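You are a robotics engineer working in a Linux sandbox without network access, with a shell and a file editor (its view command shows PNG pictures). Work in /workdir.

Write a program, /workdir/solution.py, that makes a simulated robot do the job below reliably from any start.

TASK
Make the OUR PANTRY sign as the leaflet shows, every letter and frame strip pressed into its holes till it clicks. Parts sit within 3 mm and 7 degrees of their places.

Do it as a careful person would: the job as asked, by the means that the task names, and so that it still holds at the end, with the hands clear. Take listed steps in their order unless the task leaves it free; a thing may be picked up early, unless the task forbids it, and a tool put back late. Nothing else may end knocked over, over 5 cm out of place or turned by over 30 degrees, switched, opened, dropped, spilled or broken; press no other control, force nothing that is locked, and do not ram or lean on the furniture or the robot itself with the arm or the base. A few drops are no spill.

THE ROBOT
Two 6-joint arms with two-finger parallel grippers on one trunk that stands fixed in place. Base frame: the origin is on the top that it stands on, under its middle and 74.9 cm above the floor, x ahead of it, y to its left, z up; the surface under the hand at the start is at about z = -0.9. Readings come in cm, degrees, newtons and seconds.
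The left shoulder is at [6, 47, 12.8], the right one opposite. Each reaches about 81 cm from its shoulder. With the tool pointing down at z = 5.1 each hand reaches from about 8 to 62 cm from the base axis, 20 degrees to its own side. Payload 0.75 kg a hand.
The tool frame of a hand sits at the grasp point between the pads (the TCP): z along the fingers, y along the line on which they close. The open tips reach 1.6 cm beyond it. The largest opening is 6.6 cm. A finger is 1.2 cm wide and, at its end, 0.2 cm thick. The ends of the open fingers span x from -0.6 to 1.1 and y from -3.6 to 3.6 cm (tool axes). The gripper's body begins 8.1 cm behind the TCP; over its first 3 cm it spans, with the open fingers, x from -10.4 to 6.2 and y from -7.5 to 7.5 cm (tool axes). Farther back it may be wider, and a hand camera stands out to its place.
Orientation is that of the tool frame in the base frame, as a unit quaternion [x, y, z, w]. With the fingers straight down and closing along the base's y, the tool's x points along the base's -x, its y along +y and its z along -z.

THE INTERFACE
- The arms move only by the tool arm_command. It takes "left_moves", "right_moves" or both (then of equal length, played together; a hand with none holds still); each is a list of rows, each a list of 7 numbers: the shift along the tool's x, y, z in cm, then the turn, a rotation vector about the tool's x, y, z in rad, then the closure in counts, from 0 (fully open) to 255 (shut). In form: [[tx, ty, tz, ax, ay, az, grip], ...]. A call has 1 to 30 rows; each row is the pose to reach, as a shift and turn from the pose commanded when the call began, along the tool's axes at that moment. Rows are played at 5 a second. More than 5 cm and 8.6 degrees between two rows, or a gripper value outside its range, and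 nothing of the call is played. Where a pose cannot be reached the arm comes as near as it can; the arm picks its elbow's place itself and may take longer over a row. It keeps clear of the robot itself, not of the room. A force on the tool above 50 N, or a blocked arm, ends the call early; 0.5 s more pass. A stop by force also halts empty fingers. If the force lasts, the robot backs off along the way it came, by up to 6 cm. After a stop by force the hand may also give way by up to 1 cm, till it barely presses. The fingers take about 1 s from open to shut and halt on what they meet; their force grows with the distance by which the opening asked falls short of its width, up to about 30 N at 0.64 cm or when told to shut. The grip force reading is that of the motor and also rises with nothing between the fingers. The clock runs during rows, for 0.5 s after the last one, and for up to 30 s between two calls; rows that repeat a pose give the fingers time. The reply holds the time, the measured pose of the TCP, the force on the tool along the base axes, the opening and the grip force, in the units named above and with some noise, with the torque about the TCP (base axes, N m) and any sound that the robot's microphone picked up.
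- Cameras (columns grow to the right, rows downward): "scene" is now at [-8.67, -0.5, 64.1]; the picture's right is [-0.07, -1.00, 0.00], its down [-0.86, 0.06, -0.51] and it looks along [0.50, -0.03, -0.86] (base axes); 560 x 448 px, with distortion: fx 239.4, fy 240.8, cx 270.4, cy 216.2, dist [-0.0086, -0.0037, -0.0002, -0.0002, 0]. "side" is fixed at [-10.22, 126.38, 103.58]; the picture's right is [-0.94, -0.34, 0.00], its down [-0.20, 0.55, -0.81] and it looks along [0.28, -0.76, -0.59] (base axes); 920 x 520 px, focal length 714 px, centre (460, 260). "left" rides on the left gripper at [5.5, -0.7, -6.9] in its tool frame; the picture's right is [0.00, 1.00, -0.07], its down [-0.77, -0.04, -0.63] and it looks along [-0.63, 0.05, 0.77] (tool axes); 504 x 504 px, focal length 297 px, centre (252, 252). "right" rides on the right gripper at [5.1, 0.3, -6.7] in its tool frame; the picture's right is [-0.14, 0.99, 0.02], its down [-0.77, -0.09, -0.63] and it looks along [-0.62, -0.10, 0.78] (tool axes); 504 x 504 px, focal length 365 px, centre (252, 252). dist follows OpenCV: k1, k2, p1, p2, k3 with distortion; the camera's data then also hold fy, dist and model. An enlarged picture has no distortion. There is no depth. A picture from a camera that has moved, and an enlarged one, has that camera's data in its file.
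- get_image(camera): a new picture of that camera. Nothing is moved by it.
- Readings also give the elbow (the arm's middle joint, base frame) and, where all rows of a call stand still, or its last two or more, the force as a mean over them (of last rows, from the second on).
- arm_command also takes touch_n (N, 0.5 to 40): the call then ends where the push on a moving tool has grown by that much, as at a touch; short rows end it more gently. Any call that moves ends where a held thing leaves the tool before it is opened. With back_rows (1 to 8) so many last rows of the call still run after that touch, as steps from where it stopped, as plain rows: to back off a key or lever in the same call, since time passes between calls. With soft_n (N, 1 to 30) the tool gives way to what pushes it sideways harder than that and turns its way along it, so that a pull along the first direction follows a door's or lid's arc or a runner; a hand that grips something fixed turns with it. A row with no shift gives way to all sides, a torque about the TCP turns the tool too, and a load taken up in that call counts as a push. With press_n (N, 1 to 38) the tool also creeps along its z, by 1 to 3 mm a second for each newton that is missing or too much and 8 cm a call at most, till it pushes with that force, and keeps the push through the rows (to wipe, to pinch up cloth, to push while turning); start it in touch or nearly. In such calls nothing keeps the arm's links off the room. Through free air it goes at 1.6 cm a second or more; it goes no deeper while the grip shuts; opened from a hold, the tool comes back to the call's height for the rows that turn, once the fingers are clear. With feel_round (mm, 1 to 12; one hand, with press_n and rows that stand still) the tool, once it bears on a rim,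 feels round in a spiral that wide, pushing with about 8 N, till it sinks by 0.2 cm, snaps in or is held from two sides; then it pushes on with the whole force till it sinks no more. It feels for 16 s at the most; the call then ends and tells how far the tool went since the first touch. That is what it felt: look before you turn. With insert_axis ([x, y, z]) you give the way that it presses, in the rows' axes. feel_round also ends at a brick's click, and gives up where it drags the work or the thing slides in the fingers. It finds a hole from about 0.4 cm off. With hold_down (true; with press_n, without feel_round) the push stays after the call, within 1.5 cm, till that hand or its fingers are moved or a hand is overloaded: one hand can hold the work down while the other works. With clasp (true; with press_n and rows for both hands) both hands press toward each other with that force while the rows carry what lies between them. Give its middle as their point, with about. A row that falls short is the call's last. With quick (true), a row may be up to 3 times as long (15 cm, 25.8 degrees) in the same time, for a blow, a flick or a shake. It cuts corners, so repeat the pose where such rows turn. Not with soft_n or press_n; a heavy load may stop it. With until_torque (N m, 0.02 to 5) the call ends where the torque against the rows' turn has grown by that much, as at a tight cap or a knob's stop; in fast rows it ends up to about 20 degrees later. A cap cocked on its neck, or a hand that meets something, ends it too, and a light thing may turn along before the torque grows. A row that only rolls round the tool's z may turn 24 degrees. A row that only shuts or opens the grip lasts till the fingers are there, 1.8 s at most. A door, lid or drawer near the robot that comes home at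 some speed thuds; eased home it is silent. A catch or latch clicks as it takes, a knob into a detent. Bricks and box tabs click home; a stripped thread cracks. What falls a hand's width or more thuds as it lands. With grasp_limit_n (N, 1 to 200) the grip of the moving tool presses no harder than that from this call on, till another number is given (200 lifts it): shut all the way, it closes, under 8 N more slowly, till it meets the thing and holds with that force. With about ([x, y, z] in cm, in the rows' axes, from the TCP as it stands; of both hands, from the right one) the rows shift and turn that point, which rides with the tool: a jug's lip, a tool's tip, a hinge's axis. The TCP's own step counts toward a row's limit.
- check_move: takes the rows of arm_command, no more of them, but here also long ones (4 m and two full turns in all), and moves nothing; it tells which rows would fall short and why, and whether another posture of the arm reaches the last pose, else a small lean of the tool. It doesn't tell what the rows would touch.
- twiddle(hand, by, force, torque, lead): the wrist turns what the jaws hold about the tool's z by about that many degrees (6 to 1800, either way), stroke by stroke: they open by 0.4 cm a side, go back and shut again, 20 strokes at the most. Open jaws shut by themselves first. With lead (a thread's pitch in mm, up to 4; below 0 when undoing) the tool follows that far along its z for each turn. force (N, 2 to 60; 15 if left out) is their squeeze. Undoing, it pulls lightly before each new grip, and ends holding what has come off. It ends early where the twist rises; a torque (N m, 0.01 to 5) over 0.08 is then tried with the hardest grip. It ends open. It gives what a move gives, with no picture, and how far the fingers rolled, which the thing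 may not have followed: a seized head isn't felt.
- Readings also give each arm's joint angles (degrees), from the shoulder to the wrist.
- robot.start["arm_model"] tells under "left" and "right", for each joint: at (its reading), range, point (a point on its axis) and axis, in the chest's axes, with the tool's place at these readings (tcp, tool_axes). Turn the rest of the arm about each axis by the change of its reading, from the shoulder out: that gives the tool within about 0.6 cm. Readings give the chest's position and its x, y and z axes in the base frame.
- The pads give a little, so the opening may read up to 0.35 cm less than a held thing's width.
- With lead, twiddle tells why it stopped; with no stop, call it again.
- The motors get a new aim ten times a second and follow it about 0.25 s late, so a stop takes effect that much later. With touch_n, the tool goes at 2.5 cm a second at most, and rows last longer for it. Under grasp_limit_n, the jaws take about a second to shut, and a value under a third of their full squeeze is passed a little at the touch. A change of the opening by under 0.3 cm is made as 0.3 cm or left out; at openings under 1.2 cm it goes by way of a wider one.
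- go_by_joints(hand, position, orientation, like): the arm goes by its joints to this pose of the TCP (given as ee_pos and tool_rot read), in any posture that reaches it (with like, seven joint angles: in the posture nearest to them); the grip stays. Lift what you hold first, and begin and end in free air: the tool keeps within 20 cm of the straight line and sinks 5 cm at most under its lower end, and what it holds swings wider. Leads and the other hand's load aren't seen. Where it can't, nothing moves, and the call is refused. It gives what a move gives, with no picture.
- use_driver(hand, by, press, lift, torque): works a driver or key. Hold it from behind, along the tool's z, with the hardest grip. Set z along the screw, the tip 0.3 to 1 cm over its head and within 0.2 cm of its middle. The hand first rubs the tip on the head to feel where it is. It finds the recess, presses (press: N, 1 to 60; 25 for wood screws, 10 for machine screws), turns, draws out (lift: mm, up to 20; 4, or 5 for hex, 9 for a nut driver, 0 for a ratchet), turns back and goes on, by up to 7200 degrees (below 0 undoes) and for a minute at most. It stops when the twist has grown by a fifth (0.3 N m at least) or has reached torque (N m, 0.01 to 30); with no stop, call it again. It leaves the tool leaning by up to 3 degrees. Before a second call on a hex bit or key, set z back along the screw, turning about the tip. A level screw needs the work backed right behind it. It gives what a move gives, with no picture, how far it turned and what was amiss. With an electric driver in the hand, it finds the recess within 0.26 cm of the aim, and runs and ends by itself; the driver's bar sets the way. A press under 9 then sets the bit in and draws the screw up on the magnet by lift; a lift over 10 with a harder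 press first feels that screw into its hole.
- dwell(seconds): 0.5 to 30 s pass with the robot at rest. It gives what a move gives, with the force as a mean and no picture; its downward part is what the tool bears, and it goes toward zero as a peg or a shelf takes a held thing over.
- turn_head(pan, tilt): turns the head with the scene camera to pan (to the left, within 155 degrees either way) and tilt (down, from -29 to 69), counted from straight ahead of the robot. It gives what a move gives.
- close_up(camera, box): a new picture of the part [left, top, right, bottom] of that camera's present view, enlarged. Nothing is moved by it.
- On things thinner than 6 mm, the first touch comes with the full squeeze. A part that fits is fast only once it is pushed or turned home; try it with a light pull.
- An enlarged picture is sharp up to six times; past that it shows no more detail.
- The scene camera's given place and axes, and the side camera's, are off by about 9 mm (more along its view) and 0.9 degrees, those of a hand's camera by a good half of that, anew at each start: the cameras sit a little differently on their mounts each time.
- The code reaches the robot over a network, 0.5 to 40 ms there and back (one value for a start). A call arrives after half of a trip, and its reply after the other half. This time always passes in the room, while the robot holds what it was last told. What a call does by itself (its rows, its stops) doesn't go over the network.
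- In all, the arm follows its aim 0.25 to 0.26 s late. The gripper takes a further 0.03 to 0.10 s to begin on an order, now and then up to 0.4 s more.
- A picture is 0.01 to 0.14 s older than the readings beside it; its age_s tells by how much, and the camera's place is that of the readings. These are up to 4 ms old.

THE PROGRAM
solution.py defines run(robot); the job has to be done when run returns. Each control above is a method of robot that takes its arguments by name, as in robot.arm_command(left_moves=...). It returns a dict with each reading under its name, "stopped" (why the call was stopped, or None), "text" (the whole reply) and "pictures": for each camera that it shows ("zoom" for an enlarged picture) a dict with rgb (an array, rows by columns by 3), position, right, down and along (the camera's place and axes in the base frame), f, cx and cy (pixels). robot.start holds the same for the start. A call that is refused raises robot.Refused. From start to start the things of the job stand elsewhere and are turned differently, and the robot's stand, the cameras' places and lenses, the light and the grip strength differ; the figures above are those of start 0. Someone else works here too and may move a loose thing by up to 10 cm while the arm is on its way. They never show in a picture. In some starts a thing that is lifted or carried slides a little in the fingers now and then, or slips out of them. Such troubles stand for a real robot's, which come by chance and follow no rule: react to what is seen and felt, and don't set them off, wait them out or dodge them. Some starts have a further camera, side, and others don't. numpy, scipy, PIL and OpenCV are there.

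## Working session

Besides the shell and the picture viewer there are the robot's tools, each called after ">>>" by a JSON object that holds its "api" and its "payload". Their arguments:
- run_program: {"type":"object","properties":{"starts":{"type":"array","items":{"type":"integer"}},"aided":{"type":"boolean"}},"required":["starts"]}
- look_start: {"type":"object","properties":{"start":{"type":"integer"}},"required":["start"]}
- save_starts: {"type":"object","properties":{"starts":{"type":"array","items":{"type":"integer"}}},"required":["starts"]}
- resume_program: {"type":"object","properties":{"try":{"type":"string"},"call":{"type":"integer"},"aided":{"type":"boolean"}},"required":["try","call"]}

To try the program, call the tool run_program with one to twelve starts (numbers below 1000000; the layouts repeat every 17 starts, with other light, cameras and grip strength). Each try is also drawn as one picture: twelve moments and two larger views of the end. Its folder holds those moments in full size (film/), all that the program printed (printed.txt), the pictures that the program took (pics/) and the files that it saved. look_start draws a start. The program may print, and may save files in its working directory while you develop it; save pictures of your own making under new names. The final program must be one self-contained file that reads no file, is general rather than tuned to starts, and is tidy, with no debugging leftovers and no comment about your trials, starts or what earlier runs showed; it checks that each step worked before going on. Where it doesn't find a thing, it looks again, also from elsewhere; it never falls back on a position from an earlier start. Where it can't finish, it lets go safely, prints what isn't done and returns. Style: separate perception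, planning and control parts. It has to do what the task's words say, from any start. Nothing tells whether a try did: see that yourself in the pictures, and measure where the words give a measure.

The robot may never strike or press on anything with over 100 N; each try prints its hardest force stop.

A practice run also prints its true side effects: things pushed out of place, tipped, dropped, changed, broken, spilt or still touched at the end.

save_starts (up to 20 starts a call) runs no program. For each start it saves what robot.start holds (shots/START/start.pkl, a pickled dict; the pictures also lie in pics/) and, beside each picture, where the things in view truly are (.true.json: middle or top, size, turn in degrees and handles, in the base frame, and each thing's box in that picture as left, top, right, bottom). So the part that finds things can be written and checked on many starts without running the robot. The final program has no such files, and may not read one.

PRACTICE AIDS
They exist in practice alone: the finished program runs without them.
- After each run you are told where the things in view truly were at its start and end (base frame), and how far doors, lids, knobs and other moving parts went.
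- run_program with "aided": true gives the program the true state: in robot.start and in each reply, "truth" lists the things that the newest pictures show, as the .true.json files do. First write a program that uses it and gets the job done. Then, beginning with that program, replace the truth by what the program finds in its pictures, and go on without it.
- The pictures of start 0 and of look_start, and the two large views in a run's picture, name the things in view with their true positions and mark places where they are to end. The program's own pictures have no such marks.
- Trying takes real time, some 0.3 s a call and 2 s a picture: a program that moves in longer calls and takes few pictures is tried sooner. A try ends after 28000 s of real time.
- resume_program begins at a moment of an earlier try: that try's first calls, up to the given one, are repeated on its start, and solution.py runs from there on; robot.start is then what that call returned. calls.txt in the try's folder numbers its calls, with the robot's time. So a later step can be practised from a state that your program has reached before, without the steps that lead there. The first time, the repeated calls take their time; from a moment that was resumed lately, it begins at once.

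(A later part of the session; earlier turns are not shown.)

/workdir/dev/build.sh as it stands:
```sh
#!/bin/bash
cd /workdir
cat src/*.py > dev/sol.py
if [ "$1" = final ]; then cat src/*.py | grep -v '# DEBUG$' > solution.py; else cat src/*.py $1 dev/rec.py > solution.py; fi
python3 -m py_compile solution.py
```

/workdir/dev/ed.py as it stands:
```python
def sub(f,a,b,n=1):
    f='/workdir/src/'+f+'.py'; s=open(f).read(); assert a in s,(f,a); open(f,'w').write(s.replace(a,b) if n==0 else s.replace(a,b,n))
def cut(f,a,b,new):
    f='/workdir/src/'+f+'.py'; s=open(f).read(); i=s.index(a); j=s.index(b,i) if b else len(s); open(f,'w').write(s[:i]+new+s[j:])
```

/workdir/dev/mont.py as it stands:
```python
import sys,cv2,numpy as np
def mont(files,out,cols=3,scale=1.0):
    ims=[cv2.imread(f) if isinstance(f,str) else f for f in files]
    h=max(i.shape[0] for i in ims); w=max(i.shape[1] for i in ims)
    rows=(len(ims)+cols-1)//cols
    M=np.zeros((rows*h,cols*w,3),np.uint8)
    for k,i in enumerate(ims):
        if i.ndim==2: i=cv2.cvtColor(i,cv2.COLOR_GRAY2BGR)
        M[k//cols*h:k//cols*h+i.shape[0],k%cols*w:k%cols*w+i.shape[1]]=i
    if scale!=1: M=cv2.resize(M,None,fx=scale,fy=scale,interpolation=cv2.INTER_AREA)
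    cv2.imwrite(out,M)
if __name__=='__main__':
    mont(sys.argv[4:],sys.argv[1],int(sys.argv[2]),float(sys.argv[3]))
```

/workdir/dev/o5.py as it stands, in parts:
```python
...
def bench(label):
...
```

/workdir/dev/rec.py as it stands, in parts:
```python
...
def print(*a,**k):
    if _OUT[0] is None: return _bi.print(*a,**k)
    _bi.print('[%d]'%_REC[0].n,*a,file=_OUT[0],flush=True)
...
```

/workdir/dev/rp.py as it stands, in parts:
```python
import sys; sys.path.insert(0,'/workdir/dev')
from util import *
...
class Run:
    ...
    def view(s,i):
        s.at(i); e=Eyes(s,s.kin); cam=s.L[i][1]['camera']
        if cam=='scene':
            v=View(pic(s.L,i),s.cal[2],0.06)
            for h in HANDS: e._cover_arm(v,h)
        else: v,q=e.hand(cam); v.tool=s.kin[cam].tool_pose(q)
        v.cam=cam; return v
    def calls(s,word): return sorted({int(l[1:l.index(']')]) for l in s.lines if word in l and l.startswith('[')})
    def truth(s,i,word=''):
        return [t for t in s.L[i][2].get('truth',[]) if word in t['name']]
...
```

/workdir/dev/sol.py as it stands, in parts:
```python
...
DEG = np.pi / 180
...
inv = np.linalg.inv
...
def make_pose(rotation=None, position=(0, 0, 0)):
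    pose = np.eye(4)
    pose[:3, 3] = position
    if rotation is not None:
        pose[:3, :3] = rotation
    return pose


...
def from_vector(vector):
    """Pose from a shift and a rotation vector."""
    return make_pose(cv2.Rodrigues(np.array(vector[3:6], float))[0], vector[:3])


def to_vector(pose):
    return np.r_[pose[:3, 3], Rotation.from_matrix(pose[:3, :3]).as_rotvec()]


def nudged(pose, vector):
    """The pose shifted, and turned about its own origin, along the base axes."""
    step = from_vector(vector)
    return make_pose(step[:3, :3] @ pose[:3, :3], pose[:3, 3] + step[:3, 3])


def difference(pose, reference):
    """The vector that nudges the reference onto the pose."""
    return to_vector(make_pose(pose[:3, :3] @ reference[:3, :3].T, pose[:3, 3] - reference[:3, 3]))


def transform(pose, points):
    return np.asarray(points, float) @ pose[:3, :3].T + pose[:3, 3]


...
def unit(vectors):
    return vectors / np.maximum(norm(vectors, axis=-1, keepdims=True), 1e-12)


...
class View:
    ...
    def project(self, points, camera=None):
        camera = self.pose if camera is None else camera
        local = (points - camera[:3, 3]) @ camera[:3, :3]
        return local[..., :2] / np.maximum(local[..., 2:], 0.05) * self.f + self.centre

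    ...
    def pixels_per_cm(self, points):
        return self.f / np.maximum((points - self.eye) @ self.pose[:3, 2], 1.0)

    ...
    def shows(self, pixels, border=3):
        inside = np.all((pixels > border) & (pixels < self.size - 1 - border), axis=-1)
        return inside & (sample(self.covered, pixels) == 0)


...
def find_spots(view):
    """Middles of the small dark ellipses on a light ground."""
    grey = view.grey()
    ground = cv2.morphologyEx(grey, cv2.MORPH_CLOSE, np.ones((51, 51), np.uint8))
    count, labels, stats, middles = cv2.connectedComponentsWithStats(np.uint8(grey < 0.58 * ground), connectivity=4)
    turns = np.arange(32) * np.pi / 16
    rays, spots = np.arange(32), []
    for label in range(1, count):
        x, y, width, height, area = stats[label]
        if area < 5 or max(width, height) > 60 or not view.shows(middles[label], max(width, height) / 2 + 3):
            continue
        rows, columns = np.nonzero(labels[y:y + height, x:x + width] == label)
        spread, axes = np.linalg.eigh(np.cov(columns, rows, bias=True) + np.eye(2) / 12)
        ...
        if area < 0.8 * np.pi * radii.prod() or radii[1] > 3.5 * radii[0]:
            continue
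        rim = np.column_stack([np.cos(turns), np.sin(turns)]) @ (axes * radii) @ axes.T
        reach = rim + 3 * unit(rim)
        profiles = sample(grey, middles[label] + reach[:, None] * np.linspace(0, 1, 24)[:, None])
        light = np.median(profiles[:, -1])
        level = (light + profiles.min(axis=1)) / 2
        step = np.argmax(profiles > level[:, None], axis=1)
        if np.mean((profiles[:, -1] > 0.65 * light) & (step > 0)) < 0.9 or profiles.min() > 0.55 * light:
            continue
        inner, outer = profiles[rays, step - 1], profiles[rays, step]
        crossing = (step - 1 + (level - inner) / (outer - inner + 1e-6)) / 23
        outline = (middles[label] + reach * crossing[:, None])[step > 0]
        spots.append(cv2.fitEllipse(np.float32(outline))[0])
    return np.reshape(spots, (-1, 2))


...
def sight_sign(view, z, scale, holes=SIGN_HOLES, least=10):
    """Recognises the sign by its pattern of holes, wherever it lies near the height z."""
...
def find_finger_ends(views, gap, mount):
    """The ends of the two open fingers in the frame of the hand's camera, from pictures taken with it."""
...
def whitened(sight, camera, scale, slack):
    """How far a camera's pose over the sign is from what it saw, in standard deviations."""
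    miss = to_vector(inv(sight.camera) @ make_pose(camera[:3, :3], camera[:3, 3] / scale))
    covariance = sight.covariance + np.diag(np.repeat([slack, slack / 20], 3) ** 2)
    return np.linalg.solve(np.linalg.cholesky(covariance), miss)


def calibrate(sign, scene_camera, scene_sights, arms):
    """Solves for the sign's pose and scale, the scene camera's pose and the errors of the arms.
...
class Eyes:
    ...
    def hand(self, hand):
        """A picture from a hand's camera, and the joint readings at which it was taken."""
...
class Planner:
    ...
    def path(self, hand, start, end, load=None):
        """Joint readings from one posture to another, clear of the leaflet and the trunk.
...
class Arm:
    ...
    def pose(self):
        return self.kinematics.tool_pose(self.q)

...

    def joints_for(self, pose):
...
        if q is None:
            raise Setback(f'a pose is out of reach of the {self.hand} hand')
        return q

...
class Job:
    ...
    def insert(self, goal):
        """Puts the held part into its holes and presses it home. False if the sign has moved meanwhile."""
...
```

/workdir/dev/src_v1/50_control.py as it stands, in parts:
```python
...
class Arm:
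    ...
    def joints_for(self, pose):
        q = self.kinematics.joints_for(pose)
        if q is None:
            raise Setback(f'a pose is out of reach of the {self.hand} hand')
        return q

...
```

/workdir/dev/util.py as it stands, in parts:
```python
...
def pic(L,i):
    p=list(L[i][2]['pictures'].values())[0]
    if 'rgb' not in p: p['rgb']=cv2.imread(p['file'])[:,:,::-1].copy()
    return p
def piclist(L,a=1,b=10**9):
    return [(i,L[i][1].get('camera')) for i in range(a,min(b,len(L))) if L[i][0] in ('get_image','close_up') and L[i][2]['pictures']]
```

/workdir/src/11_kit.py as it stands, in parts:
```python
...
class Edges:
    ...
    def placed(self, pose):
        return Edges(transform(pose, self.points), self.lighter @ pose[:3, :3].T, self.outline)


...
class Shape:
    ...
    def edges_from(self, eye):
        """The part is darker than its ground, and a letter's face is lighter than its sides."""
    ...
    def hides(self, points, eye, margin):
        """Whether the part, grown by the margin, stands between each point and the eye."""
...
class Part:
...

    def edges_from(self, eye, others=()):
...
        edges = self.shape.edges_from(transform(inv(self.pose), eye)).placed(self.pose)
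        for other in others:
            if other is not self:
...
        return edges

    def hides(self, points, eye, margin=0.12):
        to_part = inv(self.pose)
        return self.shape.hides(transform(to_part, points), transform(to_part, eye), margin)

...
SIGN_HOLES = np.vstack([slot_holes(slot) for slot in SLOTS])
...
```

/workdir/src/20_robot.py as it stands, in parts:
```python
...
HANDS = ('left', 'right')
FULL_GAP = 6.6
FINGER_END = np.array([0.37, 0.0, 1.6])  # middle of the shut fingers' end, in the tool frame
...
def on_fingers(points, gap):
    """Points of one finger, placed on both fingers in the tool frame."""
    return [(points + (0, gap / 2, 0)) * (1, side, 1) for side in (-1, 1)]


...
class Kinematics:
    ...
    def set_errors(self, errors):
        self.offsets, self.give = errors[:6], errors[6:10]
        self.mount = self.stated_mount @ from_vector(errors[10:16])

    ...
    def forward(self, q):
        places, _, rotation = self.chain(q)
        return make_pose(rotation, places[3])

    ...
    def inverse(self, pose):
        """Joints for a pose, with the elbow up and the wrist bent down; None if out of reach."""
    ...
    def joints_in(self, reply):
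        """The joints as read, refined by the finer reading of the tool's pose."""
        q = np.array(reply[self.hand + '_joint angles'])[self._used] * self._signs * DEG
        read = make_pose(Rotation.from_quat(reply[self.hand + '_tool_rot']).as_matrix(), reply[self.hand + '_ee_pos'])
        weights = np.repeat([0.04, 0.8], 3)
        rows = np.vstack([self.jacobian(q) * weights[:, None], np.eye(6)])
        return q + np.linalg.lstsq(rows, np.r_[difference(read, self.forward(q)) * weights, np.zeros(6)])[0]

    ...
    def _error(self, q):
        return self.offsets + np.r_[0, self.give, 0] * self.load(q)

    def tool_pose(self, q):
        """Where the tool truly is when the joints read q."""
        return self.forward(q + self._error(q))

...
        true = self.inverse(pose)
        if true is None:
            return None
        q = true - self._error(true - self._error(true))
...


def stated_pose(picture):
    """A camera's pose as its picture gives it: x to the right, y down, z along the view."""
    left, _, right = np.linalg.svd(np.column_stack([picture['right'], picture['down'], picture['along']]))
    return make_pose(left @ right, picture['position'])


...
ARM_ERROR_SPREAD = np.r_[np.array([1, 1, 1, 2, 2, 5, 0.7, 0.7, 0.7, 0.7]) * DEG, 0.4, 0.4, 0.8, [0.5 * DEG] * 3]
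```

```bash
cd /workdir && grep -n "beyond = norm" src/11_kit.py && cat > /tmp/e.py <<'EOF'
import sys; sys.path.insert(0,'/workdir/dev')
from ed import *
# C
cut('20_robot','    def joints_for(self, pose):','def stated_pose','''    def joints_for(self, pose, margin=5 * DEG):
        """The readings at which the tool truly has this pose; None unless it is within reach by the margin."""
        true = self.inverse(pose)
        if true is None:
            return None
        q = true - self._error(true - self._error(true))
        inside = np.all(q > self.limits[:, 0] + margin) and np.all(q < self.limits[:, 1] - margin)
        return q if inside and q[2] - self._crank > 4 * margin and q[4] > 3 * margin else None


''')
sub('50_control',"q = self.kinematics.joints_for(pose)\n","q = self.kinematics.joints_for(pose, 2 * DEG)\n")
# F
cut('11_kit','    def edges_from(self, eye, others=()):','    def hides(self, points, eye, margin=0.12):','''    def edges_from(self, eye, others=()):
        """The edges that neither lie behind one of the others nor, if they are outlines, in front of it."""
        edges = self.shape.edges_from(transform(inv(self.pose), eye)).placed(self.pose)
        for other in others:
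            if other is not self:
                beyond = edges.outline[:, None] * (0.1 * edges.lighter + 3 * unit(edges.points - eye))
                edges = edges[~other.hides(edges.points + beyond, eye)]
        return edges

''')
EOF
python3 /tmp/e.py && dev/build.sh && grep -h "CAL\|leaflet" runs/009*/log.txt runs/010*/log.txt | cut -c1-150; cat > dev/p5.py <<'EOF'
from rp import *
for n in sys.argv[1:]:
    R=Run(n); b=R.bench; e=R.calls('CAL')[0]; out=[]
    for i,c in piclist(R.L,1,e):
        if c=='scene': continue
        v=R.view(i); H=transform(b.sign.pose,SIGN_HOLES*b.scale); px=v.project(H); sh=v.shows(px,12); sp=find_spots(v)
        d=cKDTree(sp).query(px)[0] if len(sp) else np.full(26,99); s=sight_sign(v,b.sign.pose[2,3],b.scale)
        minor=0.56*v.pixels_per_cm(H)*unit(v.eye-H)[:,2]
        out.append('%s%d/%d/%d(%.1f)'%(c[0],s.count if s else 0,(d<4).sum(),sh.sum(),np.median(minor[sh])))
    print(n,' '.join(out))
EOF
python3 dev/p5.py 9_3 10_0 10_2 10_6 10_7 10_8 10_16
```

```text
137:        beyond = norm(np.maximum(abs(points[..., :2]) + self._field_origin, 0), axis=-1)
[7] leaflet 0.8555555555555555 [51.03 -2.45 -0.59] -8.725699941728498
[47] CAL [31.41 -0.54  0.76] 173.37546180504387 32.23481898286267 1.0816550774603686 [8, 9]
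[48] leaflet 0.5222222222222223 [50.26 -6.5  -0.48] -8.6546496007855
[7] leaflet 0.7777777777777778 [55.96 -0.14 -0.55] -2.2337256035549853
[34] leaflet 0.7777777777777778 [55.96 -0.14 -0.55] -2.242638032617542
[74] CAL [36.88 -2.75  0.35] 178.90891480534086 32.109390967541025 1.5139902934152618 [6, 9]
[75] leaflet 0.7777777777777778 [56.87 -0.16 -0.89] -2.8226065384039307
[7] leaflet 1.0 [56.31 -3.17 -0.68] 2.3029939260676047
[46] CAL [36.04 -7.97  0.57] 2.060208298196089 36.12769900436808 1.2765803365330626 [9, 9]
[47] leaflet 0.5970149253731343 [55.67 -2.17 -0.82] 2.146003136355505
[7] leaflet 1.0 [50.12  4.23 -0.54] 9.110390633203595
[46] CAL [35.03 -6.82  1.13] -81.64301341642594 32.31911982229236 0.7830099113815815 [9, 9]
[47] leaflet 0.6111111111111112 [50.21  5.77 -0.12] 8.779664912344114
[7] leaflet 0.6111111111111112 [49.82  3.88 -0.51] -0.898334211204488
[47] CAL [37.14 -2.97  0.59] -83.9123591584856 31.849946161492216 0.7503427217255646 [8, 8]
[48] leaflet 0.5333333333333333 [50.51  3.5  -0.65] -0.8356012130648252
[7] leaflet 0.7777777777777778 [52.23 -7.6  -0.63] -0.659525306757464
[33] leaflet 0.7777777777777778 [52.22 -7.6  -0.63] -0.6554914047751553
[72] CAL [ 30.86 -15.83   0.97] -176.96683794209963 34.28788008476512 1.5072421801628524 [6, 9]
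[73] leaflet 0.7777777777777778 [51.44 -6.04 -0.35] -0.5581945968774102
[7] leaflet 0.9444444444444444 [50.64  8.23 -0.58] 7.827582492105135
[48] CAL [26.59  0.91  0.66] -84.32735597213572 33.31070532992015 0.8265665289321716 [9, 8]
[49] leaflet 0.524390243902439 [49.08 14.26 -0.63] 7.704877359813232
9_3 l18/18/18(7.4) l17/17/20(4.5) l25/25/25(6.0) l17/17/21(3.6) l10/10/24(2.4) l21/21/22(5.4) l17/17/23(3.3) l19/19/21(4.3) l22/22/22(8.6) r17/17/18(9.3) r23/23/23(3.6) r23/23/23(2.8) r19/19/18(6.2) r22/22/22(4.5) r19/19/21(3.6) r21/21/21(7.2) r19/19/20(4.8) r18/18/19(5.8)
10_0 l14/14/14(5.6) l10/10/25(2.5) l17/17/17(7.3) l0/4/22(1.9) l15/15/17(4.4) l0/8/22(2.7) l0/9/21(2.9) l19/19/19(7.1) l19/19/19(6.5) l15/15/14(5.5) l10/10/25(2.6) l18/18/18(7.0) l0/4/22(1.9) l15/15/18(4.5) l0/8/22(2.6) l0/8/21(2.9) l19/19/19(7.1) l19/19/19(6.5) r24/24/24(8.3) r15/15/15(6.9) r17/17/20(4.0) r13/13/20(3.1) r22/22/20(7.0) r13/13/21(2.9) r17/17/23(3.8) r19/19/19(7.5) r18/18/20(4.4)
10_2 l18/18/18(5.4) l17/17/17(5.7) l18/18/20(3.3) l16/16/16(5.6) l15/15/24(2.0) l23/23/24(4.1) l21/21/21(6.5) l14/14/24(2.2) l20/20/19(5.1) r18/18/16(7.0) r18/18/18(5.7) r12/12/24(2.6) r17/17/17(6.4) r11/11/23(2.4) r18/18/21(3.4) r22/22/24(3.9) r24/24/24(4.7) r22/22/22(7.5)
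10_6 l18/18/18(8.7) l20/20/20(8.7) l17/17/22(3.4) l10/10/25(2.4) l23/23/23(4.8) l20/20/20(6.2) l10/10/24(2.2) l18/18/17(8.6) l19/19/19(8.5) r14/14/15(9.1) r18/18/19(5.5) r17/17/22(3.5) r11/11/24(2.9) r17/17/18(6.0) r0/8/21(2.5) r16/16/20(4.4) r14/14/13(6.1) r22/22/23(4.3)
10_7 l22/22/22(6.9) l10/10/17(3.0) l0/9/23(2.6) l0/8/20(2.7) l19/19/19(4.3) l18/18/19(3.8) l20/20/20(5.3) l14/14/20(3.1) l11/11/20(2.8) l22/22/22(6.7) l11/11/17(3.1) l10/10/23(2.6) l11/11/20(2.7) l20/20/20(4.3) l18/18/19(3.8) l20/20/20(5.3) l0/9/20(3.1) l12/12/20(2.8) r20/20/20(5.2) r20/20/22(4.3) r19/19/18(8.1) r20/20/22(4.3) r14/14/18(3.6) r22/22/21(6.9) r13/13/22(3.0) r23/23/24(4.0) r16/16/16(5.7)
10_8 l20/20/19(5.1) l19/19/19(7.9) l21/21/21(6.5) l23/23/26(3.6) l21/21/21(6.6) l15/15/24(2.5) l21/21/19(4.0) l16/16/16(5.6) l18/18/18(4.1) r17/17/17(6.6) r17/17/19(3.8) r0/9/24(1.8) r21/21/22(4.5) r15/15/26(2.7) r15/15/16(4.8) r17/17/17(5.1) r20/20/20(7.0) r21/21/21(5.3)
10_16 l19/19/19(8.0) l20/20/20(6.5) l12/12/20(3.0) l17/17/22(3.9) l12/12/21(2.7) l20/20/20(4.8) l15/15/15(5.4) l14/14/16(3.3) l15/15/20(3.0) r18/18/18(5.8) r18/18/18(8.0) r17/17/19(3.7) r15/15/20(2.8) r19/19/19(6.1) r13/13/24(2.5) r17/17/17(5.1) r12/12/19(3.6) r19/19/19(6.3)
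```

```bash
cd /workdir && cat > dev/p6.py <<'EOF'
from rp import *
np.set_printoptions(precision=2)
def recal(R,show=True):
    b=R.bench; e=R.calls('CAL')[0]; P=piclist(R.L,1,e); first=[i for i in R.calls('leaflet') if i<e][-1]
    sc=[i for i,c in P if c=='scene' and i<first and R.L[i][0]=='close_up']
    ss=[s for s in [sight_sign(R.view(sc[-1]),b.sign.pose[2,3],b.scale,least=20)] if s]
    arms=[]
    for h in HANDS:
        V=[R.view(i) for i,c in P if c==h and i>first]; k=R.kin[h]
        S=[(k.inverse(v.stated@inv(k.stated_mount)),sight_sign(v,b.sign.pose[2,3],b.scale)) for v in V]
        arms.append((k,[x for x in S if x[1]],find_finger_ends(V,FULL_GAP,k.stated_mount)))
    pose,scale,cam,mis=calibrate(b.sign.pose,R.view(sc[-1]).stated,ss,arms)
    T=R.truth(0,'sign board')[0]
    if show:
        print(R.name,'misfit %.2f'%mis,pose[:3,3]-np.r_[T['centre'][:2],T['foot_top_z'][1]],round(scale*33.6-T['size'][0],2),'scene',whitened(ss[0],inv(pose)@cam,scale,.005))
        for k,S,fe in arms:
            print('  ',k.hand[0],' '.join('%d:%.1f'%(s.count,np.sqrt(np.mean(whitened(s,inv(pose)@k.tool_pose(q)@k.mount,scale,.025)**2))) for q,s in S),'fe',(transform(k.mount,fe)-on_fingers(FINGER_END,FULL_GAP)).ravel(),'mount',to_vector(inv(k.stated_mount)@k.mount)*[1,1,1,57,57,57])
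    return pose,scale,cam,arms
if __name__=='__main__':
    for n in sys.argv[1:]: recal(Run(n))
EOF
python3 dev/p6.py 9_3 10_0 10_7 10_16 10_2
python3 - <<'EOF'
import sys; sys.path.insert(0,'/workdir/dev')
from ed import *
sub('30_views',"grey < 0.58 * ground","grey < 0.68 * ground")
sub('30_views',"profiles.min() > 0.55 * light","profiles.min() > 0.64 * light")
sub('30_views',"(profiles[:, -1] > 0.65 * light)","(profiles[:, -1] > 0.7 * light)")
EOF
dev/build.sh; python3 dev/p6.py 9_3 10_0 10_7 10_16 10_2
```

```text
9_3 misfit 1.08 [ 0.7   0.06 -0.03] 0.03 scene [-0.04  0.01 -0.01 -0.   -0.    0.  ]
   l 18:0.8 17:0.7 25:0.4 17:0.5 10:0.6 21:0.5 17:1.2 19:1.5 22:0.9 fe [-0.01  0.   -0.03 -0.    0.   -0.01] mount [-0.37 -0.5   0.44  0.74  0.35  0.3 ]
   r 17:1.4 23:2.1 23:1.0 19:1.0 22:1.1 19:1.6 21:0.5 19:1.5 18:1.7 fe [-0.01  0.02  0.01  0.01  0.02 -0.02] mount [-0.29 -0.27  0.98 -0.22 -0.02  0.18]
10_0 misfit 1.53 [ 0.49 -0.05 -0.06] 0.02 scene [ 0.07  0.04 -0.01  0.   -0.01 -0.01]
   l 15:0.9 10:1.4 18:0.8 15:0.5 19:0.4 19:0.8 fe [ 0.   -0.02 -0.03  0.   -0.02  0.  ] mount [-0.11 -0.16 -0.05  0.03 -0.14 -0.08]
   r 24:1.6 15:2.4 17:2.8 13:1.6 22:1.3 13:1.3 17:2.6 19:0.9 18:2.6 fe [ 0.02 -0.04 -0.01  0.01 -0.04 -0.  ] mount [ 0.79  0.53 -0.06 -0.3  -0.19 -0.18]
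10_7 misfit 1.52 [-0.47  0.02 -0.25] 0.09 scene [ 0.03 -0.05  0.   -0.    0.   -0.  ]
   l 22:1.7 11:1.1 10:0.6 11:0.7 20:1.2 18:1.2 20:0.8 12:0.7 fe [-0.01 -0.02 -0.04 -0.02 -0.02  0.01] mount [0.35 0.28 1.63 0.   0.67 0.26]
   r 20:1.6 20:3.2 19:2.9 20:1.4 14:2.2 22:1.2 13:1.4 23:1.9 16:1.3 fe [-0.01  0.01  0.01  0.    0.01 -0.  ] mount [-0.19 -0.34 -0.02  0.01 -0.02  0.23]
10_16 misfit 1.26 [-0.26  0.03 -0.13] 0.03 scene [-0.04 -0.08  0.01 -0.01  0.01 -0.01]
   l 19:0.2 20:0.3 12:0.3 17:0.4 12:0.6 20:0.4 15:0.7 14:0.4 15:0.6 fe [ 0.01 -0.01 -0.01 -0.01 -0.01  0.02] mount [ 0.06  0.1  -0.06  0.21  0.23 -0.08]
   r 18:1.6 18:1.4 17:1.9 15:1.7 19:1.6 13:1.8 17:2.6 12:1.7 19:1.7 fe [ 0.    0.06  0.02 -0.02  0.05 -0.03] mount [ 0.05  0.07  0.51  0.27  0.28 -0.5 ]
10_2 misfit 0.79 [-0.17  0.18  0.03] 0.02 scene [-0.04 -0.04  0.01 -0.01  0.   -0.01]
   l 18:0.3 17:0.5 18:0.5 16:0.3 15:0.4 23:0.2 21:0.5 14:0.7 20:0.4 fe [-0.01 -0.01 -0.01 -0.01 -0.01  0.01] mount [-0.68 -0.44 -0.4  -0.35 -0.29 -0.2 ]
   r 18:0.8 18:1.1 12:1.0 17:0.8 11:0.4 18:1.4 22:1.6 24:0.9 22:1.2 fe [-0.04  0.04  0.02  0.    0.04 -0.01] mount [-0.07  0.38  0.87 -0.66 -0.36  0.31]
9_3 misfit 1.09 [ 0.71  0.06 -0.04] 0.04 scene [-0.04  0.01 -0.01 -0.   -0.    0.  ]
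   l 18:0.8 20:0.9 25:0.4 18:0.5 14:0.6 21:0.5 21:1.2 20:1.5 22:0.8 fe [-0.    0.   -0.03  0.    0.   -0.01] mount [-0.37 -0.5   0.44  0.74  0.35  0.3 ]
   r 17:1.4 21:2.1 22:1.0 19:1.0 21:1.1 20:1.6 21:0.5 19:1.5 18:1.7 fe [-0.    0.01  0.01  0.01  0.01 -0.02] mount [-0.29 -0.27  0.98 -0.22 -0.02  0.18]
10_0 misfit 1.50 [ 0.52 -0.07 -0.08] 0.0 scene [ 0.06  0.04 -0.01  0.   -0.01 -0.01]
   l 15:0.9 14:1.5 18:0.9 17:0.5 13:0.3 15:0.6 19:0.6 19:0.7 fe [-0.   -0.02 -0.03 -0.   -0.02 -0.  ] mount [-0.12 -0.15 -0.05  0.01 -0.11 -0.06]
   r 24:1.6 15:2.4 20:2.9 17:1.7 22:1.2 18:1.5 20:2.7 19:0.9 19:2.7 fe [ 0.01 -0.04 -0.    0.01 -0.04  0.  ] mount [ 0.79  0.53 -0.06 -0.3  -0.21 -0.19]
10_7 misfit 1.55 [-0.46  0.02 -0.25] 0.09 scene [ 0.03 -0.05  0.   -0.    0.   -0.  ]
   l 22:1.8 12:1.1 15:0.7 15:0.7 20:1.2 19:1.2 20:0.7 16:0.9 15:0.7 fe [-0.02 -0.01 -0.03 -0.03 -0.01  0.01] mount [0.35 0.28 1.64 0.02 0.69 0.27]
   r 20:1.7 22:3.3 19:3.0 22:1.5 17:2.3 22:1.2 18:1.5 24:2.0 16:1.4 fe [-0.01  0.02  0.    0.01  0.02 -0.01] mount [-0.19 -0.35 -0.02 -0.01 -0.03  0.22]
10_16 misfit 1.31 [-0.27  0.03 -0.13] 0.03 scene [-0.03 -0.08  0.01 -0.01  0.01 -0.01]
   l 19:0.3 20:0.3 14:0.3 21:0.6 14:0.5 20:0.4 15:0.7 16:0.3 20:0.5 fe [ 0.01 -0.01 -0.01 -0.01 -0.01  0.02] mount [ 0.06  0.1  -0.06  0.22  0.23 -0.08]
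   r 18:1.6 18:1.3 19:2.0 16:1.7 19:1.6 18:1.8 17:2.6 17:2.4 19:1.7 fe [ 0.01  0.06  0.02 -0.02  0.06 -0.03] mount [ 0.06  0.07  0.51  0.28  0.28 -0.51]
10_2 misfit 0.80 [-0.17  0.18  0.04] 0.01 scene [-0.04 -0.04  0.01 -0.01  0.   -0.01]
   l 18:0.3 17:0.5 19:0.4 16:0.3 16:0.4 22:0.2 21:0.5 16:0.5 20:0.4 fe [-0.01 -0.01 -0.01 -0.02 -0.01  0.01] mount [-0.68 -0.44 -0.4  -0.35 -0.3  -0.2 ]
   r 18:0.9 18:1.2 17:0.9 17:0.8 17:0.6 19:1.4 24:1.6 24:0.9 22:1.2 fe [-0.04  0.04  0.02  0.    0.04 -0.01] mount [-0.07  0.39  0.87 -0.65 -0.35  0.31]
```

```bash
cd /workdir && cat > dev/p7.py <<'EOF'
from rp import *
np.set_printoptions(precision=2)
def data(R,h):
    b=R.bench; e=R.calls('CAL')[0]; P=piclist(R.L,1,e); k=R.kin[h]; D=[]
    for i,c in P:
        if c!=h: continue
        v=R.view(i); s=sight_sign(v,b.sign.pose[2,3],b.scale)
        if not s: continue
        sp=find_spots(v); px=v.project(SIGN_HOLES,s.camera); d,j=cKDTree(sp).query(px); m=d<1.5
        q=k.inverse(v.stated@inv(k.stated_mount)); prev=[x for x in range(i) if R.L[x][0] in('arm_command','go_by_joints')]
        q1=k.joints_in(R.L[prev[-1]][2]); q0=k.joints_in(R.L[prev[-2]][2])
        D.append(dict(q=q,holes=transform(b.sign.pose,SIGN_HOLES[m]*b.scale),px=sp[j[m]],f=v.f,c=v.centre,head=np.sign(q-q0),pnp=np.sqrt(np.mean(d[m]**2)/2),age=pic(R.L,i)['age_s'],dq=(q-q1)/DEG,keys=list(pic(R.L,i))))
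    return D
EX={'f':(1,.02),'c':(2,5),'k1':(1,.05),'asp':(1,.01),'len':(3,.5),'base':(6,np.r_[.5,.5,.5,.01,.01,.01]),'lash':(6,.5*DEG),'gain':(6,.02),'sin':(12,1*DEG),'g6':(2,1*DEG),'tool':(4,np.r_[.3,.3,.02,.02])}
def fit(R,h,D,ex):
    k=R.kin[h]; L0=k.lengths.copy(); sp=np.concatenate([ARM_ERROR_SPREAD,[.3,.3,.3,.005]]+[np.ones(EX[e][0])*EX[e][1] for e in ex])
    def res(x):
        y=x*sp; k.set_errors(y[:16]); P={e:np.zeros(n) for e,(n,_) in EX.items()}; o=20
        for e in ex: P[e]=y[o:o+EX[e][0]]; o+=EX[e][0]
        k.lengths=L0+P['len']; out=[x]; S=nudged(R.bench.sign.pose,np.r_[y[16:19],0,0,y[19]])@inv(R.bench.sign.pose)
        for d in D:
            q=d['q']; q=q+P['lash']*d['head']+P['gain']*q+P['sin'][:6]*np.sin(q)+P['sin'][6:]*np.cos(q); q[5]+=P['g6']@k.forward(q)[2,:2]
            C=from_vector(P['base'])@k.tool_pose(q)@k.mount; l=transform(inv(C)@S,d['holes']); u=l[:,:2]/l[:,2:]
            u=u*(1+P['k1']*(u**2).sum(1,keepdims=True))*(1+P['f'])*[1,1+P['asp'][0]]*d['f']+d['c']+P['c']; out.append((u-d['px']).ravel()/.3)
        return np.concatenate(out)
    f=least_squares(res,np.zeros(len(sp)),max_nfev=12); k.lengths=L0
    return np.sqrt(np.mean(f.fun[len(sp):]**2))*.3,(f.x*sp)[20:]
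if __name__=='__main__':
  for n in sys.argv[1:]:
    R=Run(n)
    for h in HANDS:
        D=data(R,h); print(n,h,'dist' in D[0]['keys'],'pnp %.2f'%np.mean([d['pnp'] for d in D]),'dq %.2f'%np.max([abs(d['dq']) for d in D]),' '.join('%s %.2f'%(e,fit(R,h,D,[e] if e else [])[0]) for e in ['']+list(EX)[:-1]))
EOF
python3 dev/p7.py 9_3 10_0 & python3 dev/p7.py 10_7 10_16; wait
```

```text
10_7 left False pnp 0.09 dq 0.27  0.29 f 0.28 c 0.28 k1 0.28 asp 0.28 len 0.23 base 0.20 lash 0.23 gain 0.20 sin 0.19 g6 0.24
10_7 right False pnp 0.09 dq 0.16  0.29 f 0.29 c 0.29 k1 0.29 asp 0.29 len 0.29 base 0.15 lash 0.27 gain 0.28 sin 0.27 g6 0.29
10_16 left False pnp 0.08 dq 0.15  0.18 f 0.18 c 0.18 k1 0.18 asp 0.18 len 0.17 base 0.17 lash 0.12 gain 0.16 sin 0.14 g6 0.17
10_16 right False pnp 0.09 dq 0.23  0.46 f 0.46 c 0.46 k1 0.46 asp 0.46 len 0.44 base 0.17 lash 0.40 gain 0.38 sin 0.31 g6 0.46
9_3 left False pnp 0.09 dq 0.14  0.21 f 0.20 c 0.20 k1 0.21 asp 0.20 len 0.19 base 0.14 lash 0.17 gain 0.19 sin 0.18 g6 0.20
9_3 right False pnp 0.07 dq 0.21  0.33 f 0.33 c 0.32 k1 0.33 asp 0.33 len 0.33 base 0.14 lash 0.31 gain 0.31 sin 0.26 g6 0.32
10_0 left False pnp 0.08 dq 0.30  0.22 f 0.22 c 0.22 k1 0.22 asp 0.22 len 0.22 base 0.17 lash 0.22 gain 0.21 sin 0.17 g6 0.22
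10_0 right False pnp 0.08 dq 0.45  0.56 f 0.56 c 0.56 k1 0.56 asp 0.56 len 0.56 base 0.35 lash 0.50 gain 0.48 sin 0.36 g6 0.53
```

```bash
cd /workdir && cat > dev/p8.py <<'EOF'
from p7 import *
EX['tilt']=(2,.02)
for n in sys.argv[1:]:
    R=Run(n)
    for h in HANDS:
        D=data(R,h); r,p=fit(R,h,D,['base']); r2,p2=fit(R,h,D,['base','lash'])
        print(n,h,'%.2f'%r,p*[1,1,1,57,57,57],'%.2f'%r2,p2[6:]/DEG, 'sh',R.kin[h].shoulder,np.array(R.L[0][2]['chest axes'])[2], 'dq',np.max([abs(d['dq']) for d in D],axis=0))
EOF
python3 dev/p8.py 9_3 10_0 10_2 & python3 dev/p8.py 10_7 10_16 10_8; wait
```

```text
9_3 left 0.14 [ 0.03  0.08 -0.03  0.08  0.29  0.06] 0.12 [-0.    0.01 -0.    0.01 -0.    0.01] sh [ 6.01 47.02 12.79] [0. 0. 1.] dq [0.04 0.07 0.14 0.07 0.05 0.13]
9_3 right 0.14 [-0.11 -0.06 -0.19 -0.17  0.58 -0.02] 0.12 [ 0.    0.    0.01 -0.02  0.02 -0.01] sh [  6.01 -46.98  12.79] [0. 0. 1.] dq [0.06 0.09 0.21 0.12 0.12 0.11]
10_0 left 0.17 [ 0.28  0.06  0.28 -0.23 -0.44  0.15] 0.17 [ 0.01 -0.01 -0.02  0.01 -0.01  0.02] sh [ 5.99 46.99 12.78] [0. 0. 1.] dq [0.09 0.15 0.29 0.3  0.2  0.16]
10_0 right 0.35 [-0.13  0.09 -0.05  0.16 -0.75  0.26] 0.32 [ 0.02 -0.02 -0.04 -0.06 -0.04 -0.05] sh [  5.99 -47.01  12.78] [0. 0. 1.] dq [0.09 0.25 0.45 0.11 0.34 0.17]
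10_2 left 0.14 [ 0.02 -0.    0.11 -0.15  0.01  0.03] 0.11 [ 0.01 -0.    0.    0.04 -0.01 -0.  ] sh [ 6.01 47.   12.79] [0. 0. 1.] dq [0.05 0.19 0.35 0.11 0.17 0.14]
10_2 right 0.18 [-0.14  0.06  0.02 -0.    0.32  0.06] 0.18 [ 0.01 -0.01 -0.01 -0.   -0.01 -0.  ] sh [  6.01 -47.    12.79] [0. 0. 1.] dq [0.09 0.2  0.27 0.1  0.14 0.19]
10_7 left 0.20 [-0.15 -0.08 -0.58  0.9   0.13 -0.13] 0.17 [ 0.01  0.03  0.04 -0.01  0.01  0.03] sh [ 5.99 47.   12.81] [0. 0. 1.] dq [0.06 0.18 0.27 0.11 0.21 0.11]
10_7 right 0.15 [-0.12  0.1  -0.47 -0.38 -0.18  0.18] 0.14 [ 0.01 -0.02 -0.    0.    0.   -0.  ] sh [  5.99 -47.    12.81] [0. 0. 1.] dq [0.09 0.13 0.15 0.14 0.16 0.13]
10_16 left 0.17 [-0.13 -0.01 -0.26  0.36  0.23 -0.1 ] 0.12 [-0.01  0.    0.06 -0.01  0.04  0.01] sh [ 6.   46.99 12.8 ] [0. 0. 1.] dq [0.04 0.07 0.12 0.15 0.1  0.1 ]
10_16 right 0.17 [-0.17  0.04 -0.13 -0.15  0.79 -0.14] 0.14 [-0.01  0.03  0.05  0.02  0.06 -0.02] sh [  6.   -47.01  12.8 ] [0. 0. 1.] dq [0.05 0.06 0.16 0.13 0.23 0.17]
10_8 left 0.15 [-0.04 -0.02  0.11 -0.16  0.22  0.14] 0.13 [ 0.   -0.02 -0.01 -0.01 -0.01 -0.02] sh [ 6.01 46.99 12.8 ] [0. 0. 1.] dq [0.05 0.09 0.16 0.11 0.16 0.09]
10_8 right 0.24 [-0.   -0.11  0.03  0.13  0.11  0.09] 0.16 [ 0.    0.   -0.04 -0.01 -0.06 -0.01] sh [  6.01 -47.01  12.8 ] [0. 0. 1.] dq [0.05 0.12 0.22 0.1  0.09 0.11]
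```

```bash
cd /workdir && cat > dev/p9.py <<'EOF'
from p7 import *
for n,h in (('10_0','right'),('10_8','right'),('10_7','left')):
    R=Run(n); D=data(R,h); k=R.kin[h]
    print(n,h,' '.join('%s %.2f'%(e,fit(R,h,D,['base',e])[0]) for e in list(EX)[:-1] if e!='base'))
    print(k.lengths,k._crank/DEG,fit(R,h,D,['base','len'])[1][6:],fit(R,h,D,['base','gain'])[1][6:]*100,fit(R,h,D,['base','sin'])[1][6:]/DEG)
    out=[]
    for i,c in piclist(R.L,1,R.calls('CAL')[0]):
        if c!=h: continue
        r=R.L[i-1][2]; T=make_pose(Rotation.from_quat(r[h+'_tool_rot']).as_matrix(),r[h+'_ee_pos']); C=stated_pose(pic(R.L,i))
        out.append(np.r_[to_vector(inv(T)@C@inv(k.stated_mount))*[1,1,1,57,57,57],pic(R.L,i)['age_s'],difference(k.forward(k.joints_in(r)),T)*[1,1,1,57,57,57]])
    print(np.array(out)[:5])
EOF
python3 dev/p9.py
```

```text
10_0 right f 0.35 c 0.34 k1 0.35 asp 0.34 len 0.33 lash 0.32 gain 0.29 sin 0.26 g6 0.33
[30.59 30.   19.96] 11.223410019456477 [-0.13  0.22 -0.28] [-0.91  0.37  0.07  2.9  -0.35 -0.08] [-0.18 -1.22  0.42  0.88 -0.86 -0.03  0.25 -1.2   0.05 -0.83 -0.14 -0.09]
[[-0.04  0.08 -0.01 -0.16 -0.21 -0.06  0.04  0.01 -0.01  0.    0.   -0.01  0.01]
 [-0.05  0.04  0.02 -0.15 -0.07 -0.03  0.04 -0.01 -0.02  0.   -0.02 -0.06  0.08]
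 [-0.05  0.05  0.02 -0.17 -0.02  0.04  0.04  0.    0.    0.   -0.03 -0.02  0.01]
 [-0.01  0.06  0.03 -0.03 -0.05  0.07  0.02 -0.02 -0.01  0.    0.01 -0.03  0.01]
 [-0.04  0.07  0.02 -0.1   0.02  0.01  0.02  0.   -0.01  0.01 -0.    0.05  0.02]]
10_8 right f 0.24 c 0.24 k1 0.24 asp 0.24 len 0.20 lash 0.16 gain 0.19 sin 0.17 g6 0.24
[30.59 30.   19.97] 11.22013399431828 [-0.14 -0.23 -0.12] [-0.37  0.25 -0.14  0.48  0.45 -0.04] [-0.43 -0.23 -0.02  0.52  0.26 -0.11  0.15 -0.19  0.12  0.56 -0.17 -0.02]
[[ 0.02 -0.04  0.    0.08  0.09  0.01  0.12  0.01 -0.01 -0.01  0.06 -0.05  0.06]
 [ 0.02 -0.02 -0.01  0.12 -0.01 -0.06  0.11  0.01  0.   -0.01 -0.   -0.04  0.05]
 [ 0.02  0.01  0.    0.04 -0.01  0.03  0.12 -0.01 -0.01  0.   -0.01 -0.01 -0.03]
 [ 0.01 -0.01 -0.02  0.05 -0.03 -0.06  0.12  0.    0.01  0.01 -0.01 -0.02  0.03]
 [ 0.01 -0.01  0.01  0.01 -0.09 -0.04  0.13  0.01 -0.01  0.01  0.03  0.02  0.07]]
10_7 left f 0.20 c 0.20 k1 0.20 asp 0.20 len 0.18 lash 0.17 gain 0.16 sin 0.14 g6 0.19
[30.59 30.   19.99] 11.227835442222739 [0.16 0.05 0.2 ] [0.42 1.21 0.21 1.28 0.34 0.05] [ 0.61 -0.92  0.27  0.21 -0.31  0.03 -0.1  -1.45  0.25  0.04  0.03 -0.02]
[[-0.03 -0.02  0.    0.02 -0.02 -0.06  0.03 -0.   -0.01 -0.01  0.02  0.   -0.01]
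 [ 0.01  0.01  0.01 -0.01  0.07  0.07  0.04  0.    0.   -0.    0.02  0.08 -0.06]
 [-0.03 -0.01 -0.    0.02 -0.1   0.01  0.05  0.01  0.   -0.   -0.03  0.01 -0.01]
 [ 0.01 -0.02  0.01 -0.06  0.03  0.08  0.05  0.01 -0.    0.01  0.05  0.04 -0.02]
 [-0.02  0.   -0.01 -0.04 -0.03 -0.02  0.03  0.01 -0.01  0.    0.04 -0.01  0.02]]
```

```bash
cd /workdir && sed -i "s/D.append(dict(q=q,/D.append(dict(q=q,q1=q1,/" dev/p7.py && cat > dev/p9.py <<'EOF'
from p7 import *
for n in sys.argv[1:]:
  R=Run(n)
  for h in HANDS:
    D=data(R,h); k=R.kin[h]; E=np.mean([to_vector(inv(k.forward(d['q1']))@k.forward(d['q'])) for d in D],axis=0)
    a=fit(R,h,D,['base'])[0]; b=fit(R,h,[{**d,'q':d['q1']} for d in D],['base'])[0]
    c=fit(R,h,[{**d,'q':(d['q1']+k.inverse(k.forward(d['q'])@from_vector(-E)))/2} for d in D],['base'])[0]
    c2=fit(R,h,[{**d,'q':k.inverse(k.forward(d['q'])@from_vector(-E))} for d in D],['base'])[0]
    print(n,h,'pic %.2f read %.2f both %.2f pic-E %.2f'%(a,b,c,c2),E*[1,1,1,57,57,57])
p=pic(R.L,piclist(R.L)[-1][0]); print(p['position'],p['right'],list(R.L[piclist(R.L)[-1][0]][2]))
EOF
python3 dev/p9.py 9_3 10_0 10_2 & python3 dev/p9.py 10_7 10_16 10_8; wait
```

```text
9_3 left pic 0.14 read 0.13 both 0.13 pic-E 0.14 [ 0.   -0.01  0.    0.02  0.   -0.05]
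9_3 right pic 0.14 read 0.17 both 0.14 pic-E 0.14 [-0.    0.    0.01  0.02 -0.01  0.02]
10_0 left pic 0.17 read 0.16 both 0.13 pic-E 0.17 [ 0.    0.02  0.   -0.03 -0.1  -0.03]
10_0 right pic 0.35 read 0.28 both 0.30 pic-E 0.36 [-0.04  0.05  0.01 -0.05 -0.09  0.02]
10_2 left pic 0.14 read 0.16 both 0.12 pic-E 0.14 [ 0.02 -0.01  0.01 -0.01 -0.02 -0.04]
10_2 right pic 0.18 read 0.18 both 0.16 pic-E 0.19 [ 0.03 -0.03 -0.   -0.01 -0.04 -0.01]
[ 31.35 -34.21  11.91] [-0.03  1.   -0.07] ['stopped', 'text', 'taken', 'truth', 'pictures']
10_7 left pic 0.20 read 0.19 both 0.18 pic-E 0.20 [-0.01 -0.02  0.   -0.05 -0.05  0.01]
10_7 right pic 0.15 read 0.18 both 0.15 pic-E 0.15 [ 0.02 -0.    0.01 -0.07 -0.01  0.04]
10_16 left pic 0.17 read 0.19 both 0.16 pic-E 0.17 [-0.01  0.   -0.04 -0.01  0.01  0.02]
10_16 right pic 0.17 read 0.14 both 0.14 pic-E 0.17 [ 0.02 -0.    0.02  0.02  0.02  0.01]
10_8 left pic 0.15 read 0.20 both 0.16 pic-E 0.15 [-0.03 -0.01 -0.    0.05 -0.03 -0.03]
10_8 right pic 0.24 read 0.27 both 0.25 pic-E 0.24 [ 0.02 -0.01 -0.    0.04 -0.02  0.  ]
[-8.29 -0.01 64.45] [-0. -1.  0.] ['stopped', 'text', '3.14 times; it has an f, cx and cy of its own', 'truth', 'pictures']
```

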